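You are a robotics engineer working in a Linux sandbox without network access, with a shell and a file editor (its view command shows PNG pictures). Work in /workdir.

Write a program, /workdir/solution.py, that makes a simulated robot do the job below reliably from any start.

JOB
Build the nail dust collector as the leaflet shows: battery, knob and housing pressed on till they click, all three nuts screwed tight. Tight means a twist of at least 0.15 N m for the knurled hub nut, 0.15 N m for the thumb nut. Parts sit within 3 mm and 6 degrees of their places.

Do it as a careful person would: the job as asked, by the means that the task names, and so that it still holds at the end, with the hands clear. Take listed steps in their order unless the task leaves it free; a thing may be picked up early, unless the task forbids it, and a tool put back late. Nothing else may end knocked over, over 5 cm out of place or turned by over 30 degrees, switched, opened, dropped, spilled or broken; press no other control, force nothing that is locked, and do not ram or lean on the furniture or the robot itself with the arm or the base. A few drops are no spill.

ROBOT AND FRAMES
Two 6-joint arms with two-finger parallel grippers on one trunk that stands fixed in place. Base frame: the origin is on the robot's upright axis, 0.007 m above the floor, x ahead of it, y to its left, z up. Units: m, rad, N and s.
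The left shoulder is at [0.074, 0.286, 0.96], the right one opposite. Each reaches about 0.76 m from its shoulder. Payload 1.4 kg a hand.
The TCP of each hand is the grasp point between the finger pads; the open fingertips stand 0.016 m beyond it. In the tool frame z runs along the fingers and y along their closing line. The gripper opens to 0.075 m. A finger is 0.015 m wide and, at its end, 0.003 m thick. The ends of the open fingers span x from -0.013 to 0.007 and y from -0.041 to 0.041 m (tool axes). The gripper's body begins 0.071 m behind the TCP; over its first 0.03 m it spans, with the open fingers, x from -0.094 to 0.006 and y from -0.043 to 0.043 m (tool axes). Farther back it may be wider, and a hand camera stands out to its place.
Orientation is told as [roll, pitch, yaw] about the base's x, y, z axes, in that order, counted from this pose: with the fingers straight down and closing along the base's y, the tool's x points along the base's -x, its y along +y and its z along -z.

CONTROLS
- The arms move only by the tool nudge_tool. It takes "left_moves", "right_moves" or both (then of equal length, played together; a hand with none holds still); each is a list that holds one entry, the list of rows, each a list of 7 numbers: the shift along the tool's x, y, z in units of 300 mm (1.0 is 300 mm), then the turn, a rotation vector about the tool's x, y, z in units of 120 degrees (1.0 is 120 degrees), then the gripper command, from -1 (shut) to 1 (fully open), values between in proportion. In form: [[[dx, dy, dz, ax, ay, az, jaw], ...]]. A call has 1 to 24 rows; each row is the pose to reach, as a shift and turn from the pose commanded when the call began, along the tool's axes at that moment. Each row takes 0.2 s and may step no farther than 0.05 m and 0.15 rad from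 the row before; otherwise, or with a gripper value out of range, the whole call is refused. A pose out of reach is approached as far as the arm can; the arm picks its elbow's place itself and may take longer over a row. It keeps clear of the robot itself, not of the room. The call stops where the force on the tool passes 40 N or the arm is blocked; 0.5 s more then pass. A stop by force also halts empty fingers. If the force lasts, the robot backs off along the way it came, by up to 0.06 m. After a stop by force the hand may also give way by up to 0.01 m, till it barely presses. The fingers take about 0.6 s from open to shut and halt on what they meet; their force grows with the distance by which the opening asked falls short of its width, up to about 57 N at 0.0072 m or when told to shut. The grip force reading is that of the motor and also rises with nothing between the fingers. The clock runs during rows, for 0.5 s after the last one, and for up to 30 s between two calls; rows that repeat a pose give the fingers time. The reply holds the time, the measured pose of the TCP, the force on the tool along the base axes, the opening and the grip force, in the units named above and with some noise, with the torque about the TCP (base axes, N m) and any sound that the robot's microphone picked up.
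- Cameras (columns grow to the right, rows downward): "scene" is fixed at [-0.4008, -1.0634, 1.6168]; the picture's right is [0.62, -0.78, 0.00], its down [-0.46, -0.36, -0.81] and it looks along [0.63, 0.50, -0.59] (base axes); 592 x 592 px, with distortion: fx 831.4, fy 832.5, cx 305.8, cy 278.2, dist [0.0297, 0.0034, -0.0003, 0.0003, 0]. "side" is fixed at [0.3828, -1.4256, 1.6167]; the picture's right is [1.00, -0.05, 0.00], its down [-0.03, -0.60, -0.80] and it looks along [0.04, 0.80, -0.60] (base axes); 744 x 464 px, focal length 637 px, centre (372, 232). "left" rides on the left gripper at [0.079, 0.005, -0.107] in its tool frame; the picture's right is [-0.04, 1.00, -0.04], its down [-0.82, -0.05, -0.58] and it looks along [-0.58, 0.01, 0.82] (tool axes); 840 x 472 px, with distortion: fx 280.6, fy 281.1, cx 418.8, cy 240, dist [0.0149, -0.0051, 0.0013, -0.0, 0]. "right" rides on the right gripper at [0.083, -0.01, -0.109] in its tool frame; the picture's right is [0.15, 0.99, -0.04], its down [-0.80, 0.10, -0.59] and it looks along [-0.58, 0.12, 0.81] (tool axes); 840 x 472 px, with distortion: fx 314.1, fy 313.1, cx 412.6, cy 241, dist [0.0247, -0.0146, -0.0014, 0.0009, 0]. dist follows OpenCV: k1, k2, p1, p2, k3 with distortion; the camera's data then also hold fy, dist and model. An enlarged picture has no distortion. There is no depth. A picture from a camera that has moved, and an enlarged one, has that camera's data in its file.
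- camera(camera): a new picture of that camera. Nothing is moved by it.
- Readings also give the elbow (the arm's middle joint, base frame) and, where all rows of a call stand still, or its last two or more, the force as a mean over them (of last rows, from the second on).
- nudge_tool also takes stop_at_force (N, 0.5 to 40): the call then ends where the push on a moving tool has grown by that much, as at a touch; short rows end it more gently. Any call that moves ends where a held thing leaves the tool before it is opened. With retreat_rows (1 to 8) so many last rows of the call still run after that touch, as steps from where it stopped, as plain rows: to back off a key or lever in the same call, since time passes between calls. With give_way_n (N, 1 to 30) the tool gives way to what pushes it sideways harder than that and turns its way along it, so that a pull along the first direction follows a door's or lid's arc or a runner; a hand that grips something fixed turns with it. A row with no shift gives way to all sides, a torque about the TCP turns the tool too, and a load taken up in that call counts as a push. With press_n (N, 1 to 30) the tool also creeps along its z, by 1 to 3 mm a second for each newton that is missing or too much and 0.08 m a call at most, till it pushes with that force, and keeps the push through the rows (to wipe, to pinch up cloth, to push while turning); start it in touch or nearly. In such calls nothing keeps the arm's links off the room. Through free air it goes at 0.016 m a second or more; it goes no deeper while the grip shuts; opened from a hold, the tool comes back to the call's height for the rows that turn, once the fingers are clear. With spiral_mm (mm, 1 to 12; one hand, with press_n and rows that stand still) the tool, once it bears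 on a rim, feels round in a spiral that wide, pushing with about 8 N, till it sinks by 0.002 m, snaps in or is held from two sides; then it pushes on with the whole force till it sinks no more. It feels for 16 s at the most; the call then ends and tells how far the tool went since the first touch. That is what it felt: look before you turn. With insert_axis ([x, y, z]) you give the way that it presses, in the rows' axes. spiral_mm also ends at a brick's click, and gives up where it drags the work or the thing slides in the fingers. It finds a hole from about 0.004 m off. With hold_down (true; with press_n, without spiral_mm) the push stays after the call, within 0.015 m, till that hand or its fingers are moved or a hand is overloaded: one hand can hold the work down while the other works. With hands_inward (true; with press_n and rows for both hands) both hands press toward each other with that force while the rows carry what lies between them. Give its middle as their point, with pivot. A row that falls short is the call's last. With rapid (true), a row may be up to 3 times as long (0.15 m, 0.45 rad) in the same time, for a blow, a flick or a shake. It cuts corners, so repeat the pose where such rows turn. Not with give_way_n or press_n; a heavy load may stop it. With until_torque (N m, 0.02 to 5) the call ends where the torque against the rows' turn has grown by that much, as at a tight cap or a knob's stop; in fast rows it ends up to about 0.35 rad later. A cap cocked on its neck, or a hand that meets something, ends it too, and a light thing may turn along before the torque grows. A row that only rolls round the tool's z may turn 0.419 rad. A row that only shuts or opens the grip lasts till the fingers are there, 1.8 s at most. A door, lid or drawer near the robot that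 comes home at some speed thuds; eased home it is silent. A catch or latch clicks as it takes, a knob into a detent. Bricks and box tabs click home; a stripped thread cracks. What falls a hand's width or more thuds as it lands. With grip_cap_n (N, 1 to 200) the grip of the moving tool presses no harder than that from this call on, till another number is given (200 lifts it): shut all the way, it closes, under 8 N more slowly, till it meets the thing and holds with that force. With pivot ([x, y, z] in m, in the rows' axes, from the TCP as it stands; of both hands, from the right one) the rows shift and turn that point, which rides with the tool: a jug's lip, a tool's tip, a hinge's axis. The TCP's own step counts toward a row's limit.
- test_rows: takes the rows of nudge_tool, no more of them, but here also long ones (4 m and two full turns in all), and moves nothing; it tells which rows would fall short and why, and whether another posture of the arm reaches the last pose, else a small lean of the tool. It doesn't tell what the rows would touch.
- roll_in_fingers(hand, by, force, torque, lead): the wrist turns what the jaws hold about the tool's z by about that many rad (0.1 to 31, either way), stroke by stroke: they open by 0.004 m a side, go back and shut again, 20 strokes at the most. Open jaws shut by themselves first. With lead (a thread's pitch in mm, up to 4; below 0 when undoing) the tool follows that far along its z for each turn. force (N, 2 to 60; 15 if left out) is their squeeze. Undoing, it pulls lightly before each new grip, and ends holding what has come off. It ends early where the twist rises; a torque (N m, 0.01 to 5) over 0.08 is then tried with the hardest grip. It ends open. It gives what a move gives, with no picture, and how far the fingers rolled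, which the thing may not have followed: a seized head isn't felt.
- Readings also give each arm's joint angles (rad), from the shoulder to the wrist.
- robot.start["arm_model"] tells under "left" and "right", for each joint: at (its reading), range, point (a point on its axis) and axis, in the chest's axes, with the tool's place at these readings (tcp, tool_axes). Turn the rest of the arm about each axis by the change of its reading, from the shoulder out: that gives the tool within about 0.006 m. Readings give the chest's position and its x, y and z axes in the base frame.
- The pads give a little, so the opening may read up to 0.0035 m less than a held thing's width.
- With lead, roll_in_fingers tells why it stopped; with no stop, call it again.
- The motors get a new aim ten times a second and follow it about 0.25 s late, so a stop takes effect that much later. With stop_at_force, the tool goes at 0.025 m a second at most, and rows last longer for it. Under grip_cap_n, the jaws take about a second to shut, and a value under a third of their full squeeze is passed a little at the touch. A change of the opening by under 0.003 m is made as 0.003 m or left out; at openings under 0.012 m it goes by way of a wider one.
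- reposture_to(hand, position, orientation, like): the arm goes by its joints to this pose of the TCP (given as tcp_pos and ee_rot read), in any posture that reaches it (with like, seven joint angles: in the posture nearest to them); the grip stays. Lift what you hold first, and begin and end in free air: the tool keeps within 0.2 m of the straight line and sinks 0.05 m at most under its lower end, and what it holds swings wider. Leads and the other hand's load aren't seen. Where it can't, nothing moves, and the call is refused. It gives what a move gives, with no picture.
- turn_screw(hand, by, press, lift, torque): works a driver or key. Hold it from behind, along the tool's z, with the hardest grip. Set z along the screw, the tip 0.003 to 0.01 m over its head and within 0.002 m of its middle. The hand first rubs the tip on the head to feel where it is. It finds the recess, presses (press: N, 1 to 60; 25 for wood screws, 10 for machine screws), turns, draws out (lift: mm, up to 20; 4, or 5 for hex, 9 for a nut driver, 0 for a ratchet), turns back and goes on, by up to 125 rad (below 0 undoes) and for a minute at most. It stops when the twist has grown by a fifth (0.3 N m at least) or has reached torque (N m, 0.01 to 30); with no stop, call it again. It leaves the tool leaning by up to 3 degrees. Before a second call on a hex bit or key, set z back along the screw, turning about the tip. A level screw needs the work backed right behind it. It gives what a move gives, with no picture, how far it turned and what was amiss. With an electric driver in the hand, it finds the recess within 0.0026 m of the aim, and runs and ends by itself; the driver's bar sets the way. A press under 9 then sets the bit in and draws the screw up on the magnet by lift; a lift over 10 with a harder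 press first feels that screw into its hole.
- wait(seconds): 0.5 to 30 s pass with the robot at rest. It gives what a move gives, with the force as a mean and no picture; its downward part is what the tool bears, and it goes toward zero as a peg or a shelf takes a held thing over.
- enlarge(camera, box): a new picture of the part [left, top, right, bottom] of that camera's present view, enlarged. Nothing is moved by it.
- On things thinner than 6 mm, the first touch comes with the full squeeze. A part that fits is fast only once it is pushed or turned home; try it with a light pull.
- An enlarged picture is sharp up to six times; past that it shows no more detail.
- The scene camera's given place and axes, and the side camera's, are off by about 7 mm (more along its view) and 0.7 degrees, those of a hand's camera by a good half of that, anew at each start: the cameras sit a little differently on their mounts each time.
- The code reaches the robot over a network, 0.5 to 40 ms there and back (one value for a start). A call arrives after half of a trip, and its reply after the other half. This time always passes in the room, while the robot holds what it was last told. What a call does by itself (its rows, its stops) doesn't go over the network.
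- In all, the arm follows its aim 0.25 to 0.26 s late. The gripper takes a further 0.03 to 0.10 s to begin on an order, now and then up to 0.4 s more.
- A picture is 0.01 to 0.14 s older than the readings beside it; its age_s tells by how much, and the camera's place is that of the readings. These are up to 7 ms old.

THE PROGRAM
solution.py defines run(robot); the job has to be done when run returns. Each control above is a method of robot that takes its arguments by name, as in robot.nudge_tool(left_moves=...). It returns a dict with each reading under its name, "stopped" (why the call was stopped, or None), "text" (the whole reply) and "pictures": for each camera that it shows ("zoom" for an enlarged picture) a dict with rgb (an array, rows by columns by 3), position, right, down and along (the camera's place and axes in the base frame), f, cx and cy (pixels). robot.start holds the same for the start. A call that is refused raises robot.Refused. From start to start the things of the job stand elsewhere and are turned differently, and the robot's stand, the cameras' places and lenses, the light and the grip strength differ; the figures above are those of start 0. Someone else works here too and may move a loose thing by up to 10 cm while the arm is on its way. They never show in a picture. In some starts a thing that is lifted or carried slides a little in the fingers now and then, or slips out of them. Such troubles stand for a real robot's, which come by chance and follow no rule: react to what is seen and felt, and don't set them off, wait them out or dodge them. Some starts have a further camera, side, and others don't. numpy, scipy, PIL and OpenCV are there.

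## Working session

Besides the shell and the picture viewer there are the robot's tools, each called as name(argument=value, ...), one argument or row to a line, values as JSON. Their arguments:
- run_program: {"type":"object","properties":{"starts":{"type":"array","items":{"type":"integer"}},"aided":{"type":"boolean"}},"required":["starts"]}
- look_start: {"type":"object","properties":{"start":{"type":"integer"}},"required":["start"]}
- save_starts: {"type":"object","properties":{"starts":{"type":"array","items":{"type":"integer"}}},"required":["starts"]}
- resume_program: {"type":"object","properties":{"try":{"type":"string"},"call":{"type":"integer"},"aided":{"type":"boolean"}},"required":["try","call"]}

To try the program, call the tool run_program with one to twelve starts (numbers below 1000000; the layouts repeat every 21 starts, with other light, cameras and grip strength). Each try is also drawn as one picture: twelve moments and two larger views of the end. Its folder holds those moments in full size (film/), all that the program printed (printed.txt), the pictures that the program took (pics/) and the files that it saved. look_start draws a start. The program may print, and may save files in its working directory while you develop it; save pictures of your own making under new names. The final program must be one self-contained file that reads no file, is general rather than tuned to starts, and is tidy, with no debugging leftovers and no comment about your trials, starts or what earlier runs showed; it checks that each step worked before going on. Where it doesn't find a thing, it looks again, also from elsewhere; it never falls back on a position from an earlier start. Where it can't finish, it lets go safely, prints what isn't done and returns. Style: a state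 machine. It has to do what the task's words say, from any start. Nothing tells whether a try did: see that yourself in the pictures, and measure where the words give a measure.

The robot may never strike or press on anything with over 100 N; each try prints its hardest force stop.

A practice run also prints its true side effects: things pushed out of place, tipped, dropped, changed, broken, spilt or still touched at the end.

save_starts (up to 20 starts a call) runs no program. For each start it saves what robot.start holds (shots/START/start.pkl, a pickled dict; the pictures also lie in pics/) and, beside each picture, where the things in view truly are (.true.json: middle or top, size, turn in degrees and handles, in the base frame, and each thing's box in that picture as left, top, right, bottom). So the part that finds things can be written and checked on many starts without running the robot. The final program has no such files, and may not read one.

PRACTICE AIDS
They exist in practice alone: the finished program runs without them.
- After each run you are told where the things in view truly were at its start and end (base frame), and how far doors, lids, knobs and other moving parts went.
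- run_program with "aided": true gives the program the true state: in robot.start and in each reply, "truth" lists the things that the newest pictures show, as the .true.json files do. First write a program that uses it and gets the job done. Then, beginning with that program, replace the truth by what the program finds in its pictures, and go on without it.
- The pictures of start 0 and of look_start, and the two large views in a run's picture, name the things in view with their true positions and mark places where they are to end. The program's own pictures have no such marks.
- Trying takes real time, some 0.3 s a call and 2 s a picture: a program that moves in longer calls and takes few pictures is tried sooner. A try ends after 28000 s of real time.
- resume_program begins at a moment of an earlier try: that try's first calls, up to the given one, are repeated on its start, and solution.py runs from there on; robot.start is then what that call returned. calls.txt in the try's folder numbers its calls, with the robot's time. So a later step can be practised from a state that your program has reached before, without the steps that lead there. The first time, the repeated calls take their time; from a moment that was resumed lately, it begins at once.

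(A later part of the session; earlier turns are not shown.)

run_program(
  starts=[312,313,314,315,316,317,318,319,320,321,322,323],
)

```text
start 312: the program ran to its end; ended at 1569 s after 1179 calls; force stops 0; side effects: none; picture: runs/036_start312/film.png
truly, at the start (base frame, m): collector chassis middle [0.609, -0.088, 0.755], turned -97.0 degrees; fan damper middle [0.473, 0.191, 0.747], turned 14.0 degrees; fan damper middle [0.404, 0.092, 0.739], turned 74.0 degrees; fan damper middle [0.443, 0.241, 0.747], turned 7.0 degrees; fan damper middle [0.396, 0.013, 0.739], turned 68.0 degrees; fan motor middle [0.515, 0.099, 0.765], turned -44.0 degrees; impeller middle [0.66, 0.083, 0.751], turned -138.0 degrees; pleated filter middle [0.638, -0.293, 0.755], turned 82.0 degrees; top grille middle [0.638, -0.457, 0.751], turned -46.0 degrees; battery pack middle [0.415, -0.275, 0.756], turned 180.0 degrees; speed knob middle [0.433, -0.119, 0.742], turned -177.0 degrees; knurled hub nut middle [0.51, -0.241, 0.748], turned -156.0 degrees; fan housing middle [0.566, 0.243, 0.785], turned 102.0 degrees; thumb nut middle [0.471, -0.274, 0.748], turned -176.0 degrees; thumb nut middle [0.435, -0.552, 0.74], turned -125.0 degrees; filter board middle [0.568, -0.346, 0.738], turned -90.0 degrees
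truly, at the end (base frame, m): collector chassis middle [0.495, -0.091, 0.755], turned -87.0 degrees; fan damper middle [0.458, -0.105, 0.751], turned -63.0 degrees; fan damper middle [0.53, -0.023, 0.751], turned 99.0 degrees; fan damper middle [0.535, -0.1, 0.751], turned -31.0 degrees; fan damper middle [0.453, -0.028, 0.751], turned 83.0 degrees; fan motor middle [0.494, -0.064, 0.779], turned -87.0 degrees; impeller middle [0.494, -0.064, 0.782], turned -166.0 degrees; pleated filter middle [0.494, -0.064, 0.819], turned 94.0 degrees; top grille middle [0.493, -0.064, 0.826], turned 93.0 degrees; battery pack middle [0.524, -0.155, 0.774], turned -86.0 degrees; speed knob middle [0.465, -0.158, 0.775], turned -156.0 degrees; knurled hub nut middle [0.494, -0.064, 0.796], turned -153.0 degrees; fan housing middle [0.494, -0.064, 0.789], turned 93.0 degrees; thumb nut middle [0.562, -0.06, 0.827], turned 132.0 degrees; thumb nut middle [0.426, -0.068, 0.827], turned -113.0 degrees; fan board middle [0.546, 0.182, 0.738], turned -81.0 degrees
SET_DOWN: the battery has turned between the fingers
The dust collector is built.

start 313: the program ran to its end; ended at 1438 s after 1116 calls; force stops 0; side effects: none; picture: runs/036_start313/film.png
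truly, at the start (base frame, m): collector chassis middle [0.507, -0.207, 0.752], turned -93.0 degrees; fan damper middle [0.34, 0.068, 0.744], turned -16.0 degrees; fan damper middle [0.362, 0.105, 0.744], turned 15.0 degrees; fan damper middle [0.644, -0.12, 0.736], turned 107.0 degrees; fan damper middle [0.52, 0.247, 0.736], turned -138.0 degrees; fan motor middle [0.374, -0.274, 0.753], turned -179.0 degrees; impeller middle [0.566, -0.024, 0.747], turned 89.0 degrees; pleated filter middle [0.575, -0.395, 0.751], turned 169.0 degrees; top grille middle [0.626, -0.546, 0.747], turned -172.0 degrees; battery pack middle [0.39, -0.432, 0.755], turned 84.0 degrees; speed knob middle [0.323, -0.447, 0.739], turned -74.0 degrees; knurled hub nut middle [0.338, -0.609, 0.737], turned 118.0 degrees; fan housing middle [0.532, 0.109, 0.781], turned -176.0 degrees; thumb nut middle [0.659, -0.265, 0.737], turned -177.0 degrees; thumb nut middle [0.486, -0.693, 0.737], turned 93.0 degrees; filter board middle [0.505, -0.473, 0.735], turned -88.0 degrees
truly, at the end (base frame, m): collector chassis middle [0.507, -0.206, 0.752], turned -94.0 degrees; fan damper middle [0.549, -0.145, 0.747], turned -55.0 degrees; fan damper middle [0.468, -0.215, 0.747], turned 31.0 degrees; fan damper middle [0.473, -0.14, 0.747], turned 109.0 degrees; fan damper middle [0.543, -0.22, 0.747], turned 67.0 degrees; fan motor middle [0.508, -0.18, 0.775], turned 175.0 degrees; impeller middle [0.508, -0.181, 0.778], turned 71.0 degrees; pleated filter middle [0.508, -0.18, 0.814], turned -94.0 degrees; top grille middle [0.508, -0.181, 0.821], turned -94.0 degrees; battery pack middle [0.526, -0.272, 0.769], turned -94.0 degrees; speed knob middle [0.468, -0.268, 0.771], turned 72.0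 degrees; knurled hub nut middle [0.508, -0.18, 0.792], turned 14.0 degrees; fan housing middle [0.508, -0.18, 0.785], turned -94.0 degrees; thumb nut middle [0.442, -0.176, 0.822], turned 11.0 degrees; thumb nut middle [0.575, -0.185, 0.822], turned -56.0 degrees; filter board middle [0.505, -0.473, 0.735], turned -88.0 degrees
The dust collector is built.

start 314: the program ran to its end; ended at 1561 s after 1164 calls; force stops 0; side effects: none; picture: runs/036_start314/film.png
truly, at the start (base frame, m): collector chassis middle [0.535, -0.209, 0.764], turned -85.0 degrees; fan damper middle [0.538, 0.107, 0.755], turned -119.0 degrees; fan damper middle [0.469, 0.153, 0.755], turned 83.0 degrees; fan damper middle [0.58, 0.251, 0.747], turned -54.0 degrees; fan damper middle [0.431, -0.101, 0.747], turned 143.0 degrees; fan motor middle [0.518, -0.005, 0.774], turned -30.0 degrees; impeller middle [0.665, -0.008, 0.759], turned -63.0 degrees; pleated filter middle [0.448, -0.392, 0.763], turned 12.0 degrees; top grille middle [0.493, -0.554, 0.759], turned 21.0 degrees; battery pack middle [0.337, -0.339, 0.767], turned 158.0 degrees; speed knob middle [0.385, -0.185, 0.75], turned -105.0 degrees; knurled hub nut middle [0.315, -0.561, 0.756], turned 81.0 degrees; fan housing middle [0.718, 0.104, 0.795], turned -95.0 degrees; thumb nut middle [0.278, -0.471, 0.748], turned -5.0 degrees; thumb nut middle [0.36, -0.519, 0.756], turned -96.0 degrees; filter board middle [0.462, -0.482, 0.746], turned -95.0 degrees
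truly, at the end (base frame, m): collector chassis middle [0.536, -0.208, 0.764], turned -86.0 degrees; fan damper middle [0.572, -0.137, 0.759], turned -140.0 degrees; fan damper middle [0.497, -0.223, 0.759], turned 72.0 degrees; fan damper middle [0.492, -0.142, 0.759], turned 145.0 degrees; fan motor middle [0.535, -0.18, 0.788], turned -87.0 degrees; impeller middle [0.535, -0.18, 0.792], turned -58.0 degrees; pleated filter middle [0.535, -0.18, 0.83], turned 95.0 degrees; top grille middle [0.536, -0.18, 0.837], turned -86.0 degrees; battery pack middle [0.567, -0.275, 0.782], turned -86.0 degrees; speed knob middle [0.505, -0.278, 0.784], turned -101.0 degrees; knurled hub nut middle [0.535, -0.18, 0.807], turned 41.0 degrees; fan housing middle [0.535, -0.18, 0.799], turned -85.0 degrees; thumb nut middle [0.463, -0.185, 0.839], turned -36.0 degrees; thumb nut middle [0.606, -0.174, 0.839], turned -146.0 degrees; filter board middle [0.462, -0.482, 0.746], turned -95.0 degrees
The dust collector is built.

start 315: the program ran to its end; ended at 275 s after 167 calls; force stops 0; side effects: none; picture: runs/036_start315/film.png
truly, at the start (base frame, m): collector chassis middle [0.565, -0.288, 0.754], turned -107.0 degrees; fan damper middle [0.756, -0.055, 0.739], turned -82.0 degrees; fan damper middle [0.556, 0.006, 0.746], turned -6.0 degrees; fan damper middle [0.554, 0.148, 0.739], turned -147.0 degrees; fan damper middle [0.421, -0.034, 0.739], turned -46.0 degrees; fan motor middle [0.448, -0.166, 0.76], turned 7.0 degrees; impeller middle [0.632, -0.132, 0.749], turned 14.0 degrees; pleated filter middle [0.545, -0.539, 0.753], turned 84.0 degrees; top grille middle [0.481, -0.704, 0.749], turned 137.0 degrees; battery pack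 middle [0.378, -0.294, 0.75], turned 25.0 degrees; speed knob middle [0.327, -0.73, 0.741], turned 180.0 degrees; knurled hub nut middle [0.431, -0.337, 0.739], turned -26.0 degrees; fan housing middle [0.661, 0.008, 0.784], turned 86.0 degrees; thumb nut middle [0.334, -0.645, 0.747], turned -168.0 degrees; thumb nut middle [0.35, -0.396, 0.739], turned 42.0 degrees; fan board middle [0.592, -0.03, 0.737], turned -106.0 degrees
truly, at the end (base frame, m): collector chassis middle [0.483, -0.298, 0.754], turned -108.0 degrees; fan damper middle [0.756, -0.055, 0.739], turned -82.0 degrees; fan damper middle [0.556, 0.006, 0.746], turned -6.0 degrees; fan damper middle [0.554, 0.148, 0.739], turned -147.0 degrees; fan damper middle [0.421, -0.034, 0.739], turned -46.0 degrees; fan motor middle [0.411, -0.568, 0.763], turned -15.0 degrees; impeller middle [0.632, -0.132, 0.749], turned 14.0 degrees; pleated filter middle [0.545, -0.539, 0.753], turned 84.0 degrees; top grille middle [0.481, -0.704, 0.749], turned 137.0 degrees; battery pack middle [0.502, -0.06, 0.762], turned 135.0 degrees; speed knob middle [0.327, -0.73, 0.741], turned 180.0 degrees; knurled hub nut middle [0.439, -0.462, 0.746], turned -38.0 degrees; fan housing middle [0.661, 0.008, 0.784], turned 86.0 degrees; thumb nut middle [0.334, -0.645, 0.747], turned -168.0 degrees; thumb nut middle [0.35, -0.396, 0.739], turned 42.0 degrees
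UNCOVER: no knob is in sight and in reach
UNCOVER: no knob is in sight and in reach
UNCOVER: no knob is in sight and in reach
UNCOVER: no knob is in sight and in reach
UNCOVER: no knob is in sight and in reach
UNCOVER: no knob is in sight and in reach
UNCOVER: no knob is in sight and in reach
UNCOVER: no knob is in sight and in reach
UNCOVER: no knob is in sight and in reach
Not done: knob pressed on till it clicks; battery pressed on till it clicks; damper put in place; damper put in place; damper put in place; damper put in place; motor put in place; impeller put in place; hub nut screwed tight; housing put in place; grille used crosswise to press the housing home; filter put in place; grille put in place; thumb nut screwed tight; thumb nut screwed tight.

start 316: the program ran to its end; ended at 1415 s after 1143 calls; force stops 0; side effects: none; picture: runs/036_start316/film.png
truly, at the start (base frame, m): collector chassis middle [0.595, -0.165, 0.769], turned -85.0 degrees; fan damper middle [0.39, 0.033, 0.762], turned 138.0 degrees; fan damper middle [0.34, 0.22, 0.754], turned -130.0 degrees; fan damper middle [0.469, 0.363, 0.754], turned 167.0 degrees; fan damper middle [0.405, 0.273, 0.754], turned -132.0 degrees; fan motor middle [0.452, -0.219, 0.771], turned -13.0 degrees; impeller middle [0.483, 0.04, 0.765], turned 70.0 degrees; pleated filter middle [0.671, -0.353, 0.769], turned 91.0 degrees; top grille middle [0.677, -0.501, 0.765], turned 12.0 degrees; battery pack middle [0.415, -0.33, 0.77], turned -173.0 degrees; speed knob middle [0.424, -0.111, 0.756], turned -150.0 degrees; knurled hub nut middle [0.504, -0.584, 0.762], turned -157.0 degrees; fan housing middle [0.567, 0.185, 0.8], turned -80.0 degrees; thumb nut middle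 [0.593, -0.627, 0.755], turned 60.0 degrees; thumb nut middle [0.459, -0.5, 0.763], turned -103.0 degrees; fan board middle [0.534, 0.112, 0.752], turned -84.0 degrees
truly, at the end (base frame, m): collector chassis middle [0.503, -0.182, 0.769], turned -97.0 degrees; fan damper middle [0.474, -0.113, 0.765], turned 121.0 degrees; fan damper middle [0.549, -0.123, 0.765], turned 166.0 degrees; fan damper middle [0.54, -0.199, 0.765], turned 96.0 degrees; fan damper middle [0.464, -0.189, 0.765], turned -118.0 degrees; fan motor middle [0.506, -0.156, 0.793], turned -8.0 degrees; impeller middle [0.507, -0.156, 0.796], turned 37.0 degrees; pleated filter middle [0.507, -0.156, 0.833], turned 82.0 degrees; top grille middle [0.507, -0.157, 0.839], turned 82.0 degrees; battery pack middle [0.519, -0.25, 0.787], turned -97.0 degrees; speed knob middle [0.461, -0.242, 0.789], turned -156.0 degrees; knurled hub nut middle [0.506, -0.156, 0.81], turned 125.0 degrees; fan housing middle [0.507, -0.156, 0.803], turned -98.0 degrees; thumb nut middle [0.574, -0.165, 0.841], turned -26.0 degrees; thumb nut middle [0.439, -0.147, 0.841], turned 151.0 degrees; fan board middle [0.534, 0.112, 0.752], turned -84.0 degrees
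The dust collector is built.

start 317: the program ran to its end; ended at 1292 s after 981 calls; force stops 0; side effects: none; picture: runs/036_start317/film.png
truly, at the start (base frame, m): collector chassis middle [0.498, -0.21, 0.764], turned -99.0 degrees; fan damper middle [0.379, -0.095, 0.749], turned 70.0 degrees; fan damper middle [0.344, -0.218, 0.749], turned 175.0 degrees; fan damper middle [0.356, 0.141, 0.749], turned 153.0 degrees; fan damper middle [0.346, -0.034, 0.756], turned 99.0 degrees; fan motor middle [0.42, 0.026, 0.774], turned -180.0 degrees; impeller middle [0.584, -0.043, 0.76], turned 90.0 degrees; pleated filter middle [0.484, -0.396, 0.764], turned 74.0 degrees; top grille middle [0.469, -0.62, 0.76], turned -144.0 degrees; battery pack middle [0.238, -0.509, 0.764], turned 169.0 degrees; speed knob middle [0.312, -0.255, 0.751], turned 59.0 degrees; knurled hub nut middle [0.291, -0.417, 0.757], turned -159.0 degrees; fan housing middle [0.588, 0.146, 0.794], turned -100.0 degrees; thumb nut middle [0.385, -0.235, 0.749], turned 51.0 degrees; thumb nut middle [0.312, -0.655, 0.749], turned -85.0 degrees; filter board middle [0.418, -0.472, 0.747], turned -101.0 degrees
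truly, at the end (base frame, m): collector chassis middle [0.5, -0.209, 0.764], turned -101.0 degrees; fan damper middle [0.475, -0.139, 0.76], turned 76.0 degrees; fan damper middle [0.55, -0.153, 0.76], turned 171.0 degrees; fan damper middle [0.535, -0.228, 0.76], turned 80.0 degrees; fan damper middle [0.461, -0.214, 0.76], turned 77.0 degrees; fan motor middle [0.505, -0.183, 0.787], turned 169.0 degrees; impeller middle [0.506, -0.183, 0.791], turned 78.0 degrees; pleated filter middle [0.505, -0.183, 0.827], turned 79.0 degrees; top grille middle [0.505, -0.183, 0.834], turned 79.0 degrees; battery pack middle [0.512, -0.277, 0.781], turned 79.0 degrees; speed knob middle [0.454, -0.266, 0.783], turned 78.0 degrees; knurled hub nut middle [0.505, -0.183, 0.805], turned -104.0 degrees; fan housing middle [0.505, -0.183, 0.798], turned -101.0 degrees; thumb nut middle [0.439, -0.17, 0.835], turned 40.0 degrees; thumb nut middle [0.571, -0.196, 0.835], turned -36.0 degrees; filter board middle [0.418, -0.472, 0.747], turned -101.0 degrees
The dust collector is built.

start 318: the program ran to its end; ended at 1528 s after 1188 calls; force stops 0; side effects: none; picture: runs/036_start318/film.png
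truly, at the start (base frame, m): collector chassis middle [0.487, -0.101, 0.761], turned -106.0 degrees; fan damper middle [0.406, 0.32, 0.754], turned 113.0 degrees; fan damper middle [0.646, 0.112, 0.746], turned 78.0 degrees; fan damper middle [0.426, 0.407, 0.745], turned -28.0 degrees; fan damper middle [0.365, 0.334, 0.754], turned -177.0 degrees; fan motor middle [0.379, 0.145, 0.771], turned 79.0 degrees; impeller middle [0.502, 0.082, 0.757], turned -161.0 degrees; pleated filter middle [0.326, -0.073, 0.752], turned -102.0 degrees; top grille middle [0.461, -0.5, 0.757], turned -65.0 degrees; battery pack middle [0.214, -0.383, 0.763], turned 168.0 degrees; speed knob middle [0.338, -0.35, 0.756], turned 81.0 degrees; knurled hub nut middle [0.387, -0.29, 0.754], turned -177.0 degrees; fan housing middle [0.579, 0.219, 0.791], turned 32.0 degrees; thumb nut middle [0.281, -0.55, 0.746], turned -38.0 degrees; thumb nut middle [0.373, -0.238, 0.755], turned -83.0 degrees; fan board middle [0.491, 0.177, 0.744], turned -100.0 degrees
truly, at the end (base frame, m): collector chassis middle [0.488, -0.1, 0.761], turned -107.0 degrees; fan damper middle [0.47, -0.027, 0.757], turned 64.0 degrees; fan damper middle [0.521, -0.122, 0.757], turned 36.0 degrees; fan damper middle [0.448, -0.1, 0.757], turned -70.0 degrees; fan damper middle [0.543, -0.049, 0.757], turned 151.0 degrees; fan motor middle [0.495, -0.075, 0.784], turned 73.0 degrees; impeller middle [0.495, -0.075, 0.787], turned 176.0 degrees; pleated filter middle [0.495, -0.075, 0.824], turned -108.0 degrees; top grille middle [0.495, -0.075, 0.83], turned -107.0 degrees; battery pack middle [0.493, -0.169, 0.778], turned 73.0 degrees; speed knob middle [0.437, -0.152, 0.78], turned 125.0 degrees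; knurled hub nut middle [0.495, -0.075, 0.802], turned -162.0 degrees; fan housing middle [0.496, -0.075, 0.794], turned 72.0 degrees; thumb nut middle [0.56, -0.095, 0.832], turned 17.0 degrees; thumb nut middle [0.432, -0.054, 0.832], turned -6.0 degrees; filter board middle [0.384, -0.36, 0.744], turned -102.0 degrees
GRASP: the battery is not where it was expected
APPROACH: the damper is not where it was expected
APPROACH: the damper is not where it was expected
The dust collector is built.

start 319: the program ran to its end; ended at 1297 s after 1017 calls; force stops 0; side effects: none; picture: runs/036_start319/film.png
truly, at the start (base frame, m): collector chassis middle [0.467, -0.175, 0.754], turned -81.0 degrees; fan damper middle [0.348, -0.048, 0.748], turned -39.0 degrees; fan damper middle [0.272, 0.083, 0.748], turned -9.0 degrees; fan damper middle [0.321, 0.247, 0.739], turned 123.0 degrees; fan damper middle [0.28, -0.001, 0.748], turned 99.0 degrees; fan motor middle [0.305, -0.166, 0.756], turned -120.0 degrees; impeller middle [0.502, 0.009, 0.751], turned 10.0 degrees; pleated filter middle [0.524, -0.373, 0.754], turned 6.0 degrees; top grille middle [0.567, -0.52, 0.751], turned -70.0 degrees; battery pack middle [0.439, -0.394, 0.758], turned -72.0 degrees; speed knob middle [0.294, -0.464, 0.741], turned -3.0 degrees; knurled hub nut middle [0.363, -0.294, 0.74], turned 122.0 degrees; fan housing middle [0.508, 0.148, 0.784], turned 25.0 degrees; thumb nut middle [0.397, -0.666, 0.74], turned 132.0 degrees; thumb nut middle [0.528, -0.653, 0.74], turned 153.0 degrees; fan board middle [0.408, 0.078, 0.738], turned -82.0 degrees
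truly, at the end (base frame, m): collector chassis middle [0.474, -0.17, 0.754], turned -88.0 degrees; fan damper middle [0.435, -0.108, 0.75], turned -58.0 degrees; fan damper middle [0.438, -0.183, 0.75], turned -23.0 degrees; fan damper middle [0.512, -0.18, 0.75], turned 53.0 degrees; fan damper middle [0.509, -0.105, 0.75], turned 83.0 degrees; fan motor middle [0.473, -0.144, 0.777], turned -88.0 degrees; impeller middle [0.473, -0.144, 0.78], turned -10.0 degrees; pleated filter middle [0.474, -0.144, 0.816], turned 93.0 degrees; top grille middle [0.474, -0.144, 0.822], turned -87.0 degrees; battery pack middle [0.501, -0.232, 0.771], turned -88.0 degrees; speed knob middle [0.444, -0.234, 0.773], turned 31.0 degrees; knurled hub nut middle [0.473, -0.144, 0.794], turned -49.0 degrees; fan housing middle [0.473, -0.144, 0.787], turned -88.0 degrees; thumb nut middle [0.408, -0.147, 0.823], turned -81.0 degrees; thumb nut middle [0.539, -0.141, 0.823], turned -2.0 degrees; fan board middle [0.408, 0.078, 0.738], turned -82.0 degrees
GRASP: the motor has slipped out of the fingers
The dust collector is built.

start 320: the program ran to its end; ended at 1315 s after 1047 calls; force stops 0; side effects: none; picture: runs/036_start320/film.png
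truly, at the start (base frame, m): collector chassis middle [0.502, -0.073, 0.767], turned -97.0 degrees; fan damper middle [0.324, 0.218, 0.752], turned 134.0 degrees; fan damper middle [0.537, 0.378, 0.752], turned 109.0 degrees; fan damper middle [0.377, 0.271, 0.76], turned 11.0 degrees; fan damper middle [0.401, -0.021, 0.752], turned 4.0 degrees; fan motor middle [0.39, 0.077, 0.777], turned -138.0 degrees; impeller middle [0.594, 0.112, 0.764], turned -43.0 degrees; pleated filter middle [0.564, -0.301, 0.767], turned 149.0 degrees; top grille middle [0.557, -0.461, 0.764], turned 44.0 degrees; battery pack middle [0.347, -0.451, 0.771], turned -127.0 degrees; speed knob middle [0.338, -0.391, 0.763], turned -123.0 degrees; knurled hub nut middle [0.625, -0.071, 0.752], turned -79.0 degrees; fan housing middle [0.536, 0.255, 0.798], turned -172.0 degrees; thumb nut middle [0.282, -0.526, 0.753], turned 160.0 degrees; thumb nut middle [0.423, -0.55, 0.753], turned -107.0 degrees; filter board middle [0.467, -0.345, 0.751], turned -108.0 degrees
truly, at the end (base frame, m): collector chassis middle [0.502, -0.073, 0.767], turned -97.0 degrees; fan damper middle [0.548, -0.013, 0.763], turned 90.0 degrees; fan damper middle [0.539, -0.089, 0.763], turned -41.0 degrees; fan damper middle [0.462, -0.08, 0.763], turned -16.0 degrees; fan damper middle [0.472, -0.003, 0.763], turned 26.0 degrees; fan motor middle [0.505, -0.046, 0.791], turned -98.0 degrees; impeller middle [0.505, -0.046, 0.794], turned -113.0 degrees; pleated filter middle [0.505, -0.047, 0.831], turned -96.0 degrees; top grille middle [0.505, -0.046, 0.837], turned 84.0 degrees; battery pack middle [0.518, -0.14, 0.786], turned -97.0 degrees; speed knob middle [0.459, -0.133, 0.787], turned -176.0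 degrees; knurled hub nut middle [0.505, -0.046, 0.809], turned 122.0 degrees; fan housing middle [0.505, -0.046, 0.801], turned 84.0 degrees; thumb nut middle [0.438, -0.039, 0.839], turned 123.0 degrees; thumb nut middle [0.573, -0.053, 0.839], turned 121.0 degrees; filter board middle [0.467, -0.345, 0.751], turned -108.0 degrees
CHECK: the thumb nut does not sit in its place
The dust collector is built.

start 321: the program ran to its end; ended at 1494 s after 1260 calls; force stops 0; side effects: none; picture: runs/036_start321/film.png
truly, at the start (base frame, m): collector chassis middle [0.532, -0.125, 0.77], turned -98.0 degrees; fan damper middle [0.38, 0.163, 0.755], turned 85.0 degrees; fan damper middle [0.384, -0.053, 0.755], turned -6.0 degrees; fan damper middle [0.374, 0.051, 0.755], turned -103.0 degrees; fan damper middle [0.521, 0.157, 0.762], turned 175.0 degrees; fan motor middle [0.525, 0.05, 0.779], turned -22.0 degrees; impeller middle [0.639, 0.056, 0.766], turned -129.0 degrees; pleated filter middle [0.59, -0.342, 0.769], turned 145.0 degrees; top grille middle [0.534, -0.486, 0.766], turned 111.0 degrees; battery pack middle [0.373, -0.342, 0.773], turned 171.0 degrees; speed knob middle [0.401, -0.121, 0.757], turned -21.0 degrees; knurled hub nut middle [0.405, -0.585, 0.755], turned 179.0 degrees; fan housing middle [0.684, 0.187, 0.799], turned -161.0 degrees; thumb nut middle [0.455, -0.37, 0.763], turned -72.0 degrees; thumb nut middle [0.428, -0.204, 0.756], turned -178.0 degrees; filter board middle [0.512, -0.393, 0.753], turned -94.0 degrees
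truly, at the end (base frame, m): collector chassis middle [0.533, -0.124, 0.77], turned -98.0 degrees; fan damper middle [0.568, -0.14, 0.766], turned 4.0 degrees; fan damper middle [0.505, -0.056, 0.766], turned 12.0 degrees; fan damper middle [0.579, -0.067, 0.766], turned -93.0 degrees; fan damper middle [0.494, -0.129, 0.766], turned 133.0 degrees; fan motor middle [0.537, -0.098, 0.793], turned -9.0 degrees; impeller middle [0.536, -0.098, 0.796], turned -176.0 degrees; pleated filter middle [0.537, -0.098, 0.832], turned -98.0 degrees; top grille middle [0.537, -0.099, 0.838], turned 82.0 degrees; battery pack middle [0.548, -0.19, 0.787], turned 82.0 degrees; speed knob middle [0.49, -0.182, 0.789], turned -17.0 degrees; knurled hub nut middle [0.537, -0.098, 0.81], turned 176.0 degrees; fan housing middle [0.537, -0.098, 0.803], turned -98.0 degrees; thumb nut middle [0.602, -0.107, 0.84], turned -138.0 degrees; thumb nut middle [0.471, -0.089, 0.84], turned 132.0 degrees; filter board middle [0.512, -0.393, 0.753], turned -94.0 degrees
GRASP: the hand did not get to the housing
CHECK: the filter does not sit in its place
GRASP: the fingers missed the filter
The dust collector is built.

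start 322: the program ran to its end; ended at 1681 s after 1363 calls; force stops 0; side effects: none; picture: runs/036_start322/film.png
truly, at the start (base frame, m): collector chassis middle [0.562, -0.171, 0.757], turned -90.0 degrees; fan damper middle [0.355, -0.058, 0.742], turned -118.0 degrees; fan damper middle [0.357, 0.195, 0.742], turned 32.0 degrees; fan damper middle [0.379, 0.244, 0.75], turned -15.0 degrees; fan damper middle [0.351, -0.154, 0.742], turned -34.0 degrees; fan motor middle [0.457, 0.031, 0.767], turned 51.0 degrees; impeller middle [0.592, 0.026, 0.753], turned -120.0 degrees; pleated filter middle [0.601, -0.382, 0.757], turned 78.0 degrees; top grille middle [0.562, -0.567, 0.753], turned 81.0 degrees; battery pack middle [0.411, -0.061, 0.757], turned -112.0 degrees; speed knob middle [0.393, -0.245, 0.744], turned 106.0 degrees; knurled hub nut middle [0.449, -0.168, 0.742], turned 60.0 degrees; fan housing middle [0.555, 0.186, 0.787], turned -29.0 degrees; thumb nut middle [0.408, -0.453, 0.751], turned 34.0 degrees; thumb nut middle [0.526, -0.352, 0.751], turned 8.0 degrees; fan board middle [0.518, 0.117, 0.741], turned -91.0 degrees
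truly, at the end (base frame, m): collector chassis middle [0.492, -0.182, 0.757], turned -89.0 degrees; fan damper middle [0.528, -0.118, 0.753], turned -142.0 degrees; fan damper middle [0.455, -0.194, 0.753], turned 6.0 degrees; fan damper middle [0.53, -0.192, 0.753], turned -159.0 degrees; fan damper middle [0.454, -0.12, 0.753], turned -6.0 degrees; fan motor middle [0.492, -0.156, 0.78], turned 0.0 degrees; impeller middle [0.492, -0.156, 0.783], turned -164.0 degrees; pleated filter middle [0.492, -0.156, 0.819], turned 91.0 degrees; top grille middle [0.492, -0.155, 0.825], turned 91.0 degrees; battery pack middle [0.518, -0.244, 0.774], turned 91.0 degrees; speed knob middle [0.46, -0.245, 0.776], turned 109.0 degrees; knurled hub nut middle [0.492, -0.156, 0.797], turned -22.0 degrees; fan housing middle [0.492, -0.156, 0.79], turned -89.0 degrees; thumb nut middle [0.558, -0.155, 0.826], turned -43.0 degrees; thumb nut middle [0.426, -0.157, 0.826], turned -38.0 degrees; filter board middle [0.517, -0.468, 0.741], turned -96.0 degrees
CARRY: the right arm was stopped: stopped in row 4 (right hand): the held thing left the tool; the commanded pose is now the measured one
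INSERT: the filter did not go into its seat
The dust collector is built.

start 323: the program ran to its end; ended at 1460 s after 1090 calls; force stops 0; side effects: none; picture: runs/036_start323/film.png
truly, at the start (base frame, m): collector chassis middle [0.458, -0.297, 0.767], turned -100.0 degrees; fan damper middle [0.322, 0.093, 0.75], turned 139.0 degrees; fan damper middle [0.61, -0.04, 0.758], turned 45.0 degrees; fan damper middle [0.353, 0.03, 0.758], turned 175.0 degrees; fan damper middle [0.392, 0.068, 0.758], turned 107.0 degrees; fan motor middle [0.442, 0.207, 0.774], turned -111.0 degrees; impeller middle [0.5, -0.092, 0.762], turned -126.0 degrees; pleated filter middle [0.475, -0.52, 0.766], turned -17.0 degrees; top grille middle [0.455, -0.674, 0.762], turned 168.0 degrees; battery pack middle [0.274, -0.438, 0.77], turned 77.0 degrees; speed knob middle [0.344, -0.271, 0.753], turned 100.0 degrees; knurled hub nut middle [0.225, -0.571, 0.759], turned -25.0 degrees; fan housing middle [0.558, 0.064, 0.799], turned 77.0 degrees; thumb nut middle [0.339, -0.333, 0.751], turned -51.0 degrees; thumb nut middle [0.214, -0.644, 0.759], turned 88.0 degrees; fan board middle [0.488, 0.003, 0.749], turned -103.0 degrees
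truly, at the end (base frame, m): collector chassis middle [0.459, -0.296, 0.767], turned -100.0 degrees; fan damper middle [0.497, -0.316, 0.762], turned 114.0 degrees; fan damper middle [0.431, -0.221, 0.762], turned -4.0 degrees; fan damper middle [0.512, -0.236, 0.762], turned 150.0 degrees; fan damper middle [0.417, -0.301, 0.762], turned 26.0 degrees; fan motor middle [0.464, -0.268, 0.792], turned 169.0 degrees; impeller middle [0.464, -0.268, 0.795], turned -131.0 degrees; pleated filter middle [0.464, -0.269, 0.834], turned -100.0 degrees; top grille middle [0.464, -0.268, 0.841], turned -101.0 degrees; battery pack middle [0.472, -0.369, 0.786], turned 79.0 degrees; speed knob middle [0.41, -0.357, 0.787], turned 104.0 degrees; knurled hub nut middle [0.464, -0.268, 0.811], turned -15.0 degrees; fan housing middle [0.464, -0.268, 0.803], turned 80.0 degrees; thumb nut middle [0.393, -0.255, 0.843], turned -51.0 degrees; thumb nut middle [0.535, -0.281, 0.843], turned 81.0 degrees; filter board middle [0.366, -0.564, 0.749], turned -108.0 degrees
The dust collector is built.
```

```bash
cd /workdir && ls && ls runs | tail -30 && wc -l src/*.py solution.py && cat runs/036_start315/printed.txt
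```

```text
__pycache__
b
dr
exp
lg
pics
runs
shots
sm
solution.py
src
src_v1
src_v2
src_v3
src_v4
start0
tools
ts
034_start253
034_start256
034_start260
034_start261
034_start263
034_start265
034_start266
034_start267
034_start269
034_start270
034_start271
034_start272
035_start272
035_start282
035_start287
035_start288
035_start291
035_start293
036_start312
036_start313
036_start314
036_start315
036_start316
036_start317
036_start318
036_start319
036_start320
036_start321
036_start322
036_start323
   125 src/00_geometry.py
    43 src/10_arm.py
   166 src/20_shape.py
    27 src/22_hand.py
   123 src/25_parts.py
   225 src/30_vision.py
   102 src/40_belief.py
   154 src/45_motion.py
   170 src/50_kit.py
   184 src/55_world.py
   176 src/57_scout.py
   371 src/60_plan.py
   287 src/70_hands.py
   336 src/80_job.py
  2489 solution.py
  4978 total
UNCOVER: no knob is in sight and in reach
UNCOVER: no knob is in sight and in reach
UNCOVER: no knob is in sight and in reach
UNCOVER: no knob is in sight and in reach
UNCOVER: no knob is in sight and in reach
UNCOVER: no knob is in sight and in reach
UNCOVER: no knob is in sight and in reach
UNCOVER: no knob is in sight and in reach
UNCOVER: no knob is in sight and in reach
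Not done: knob pressed on till it clicks; battery pressed on till it clicks; damper put in place; damper put in place; damper put in place; damper put in place; motor put in place; impeller put in place; hub nut screwed tight; housing put in place; grille used crosswise to press the housing home; filter put in place; grille put in place; thumb nut screwed tight; thumb nut screwed tight.
```

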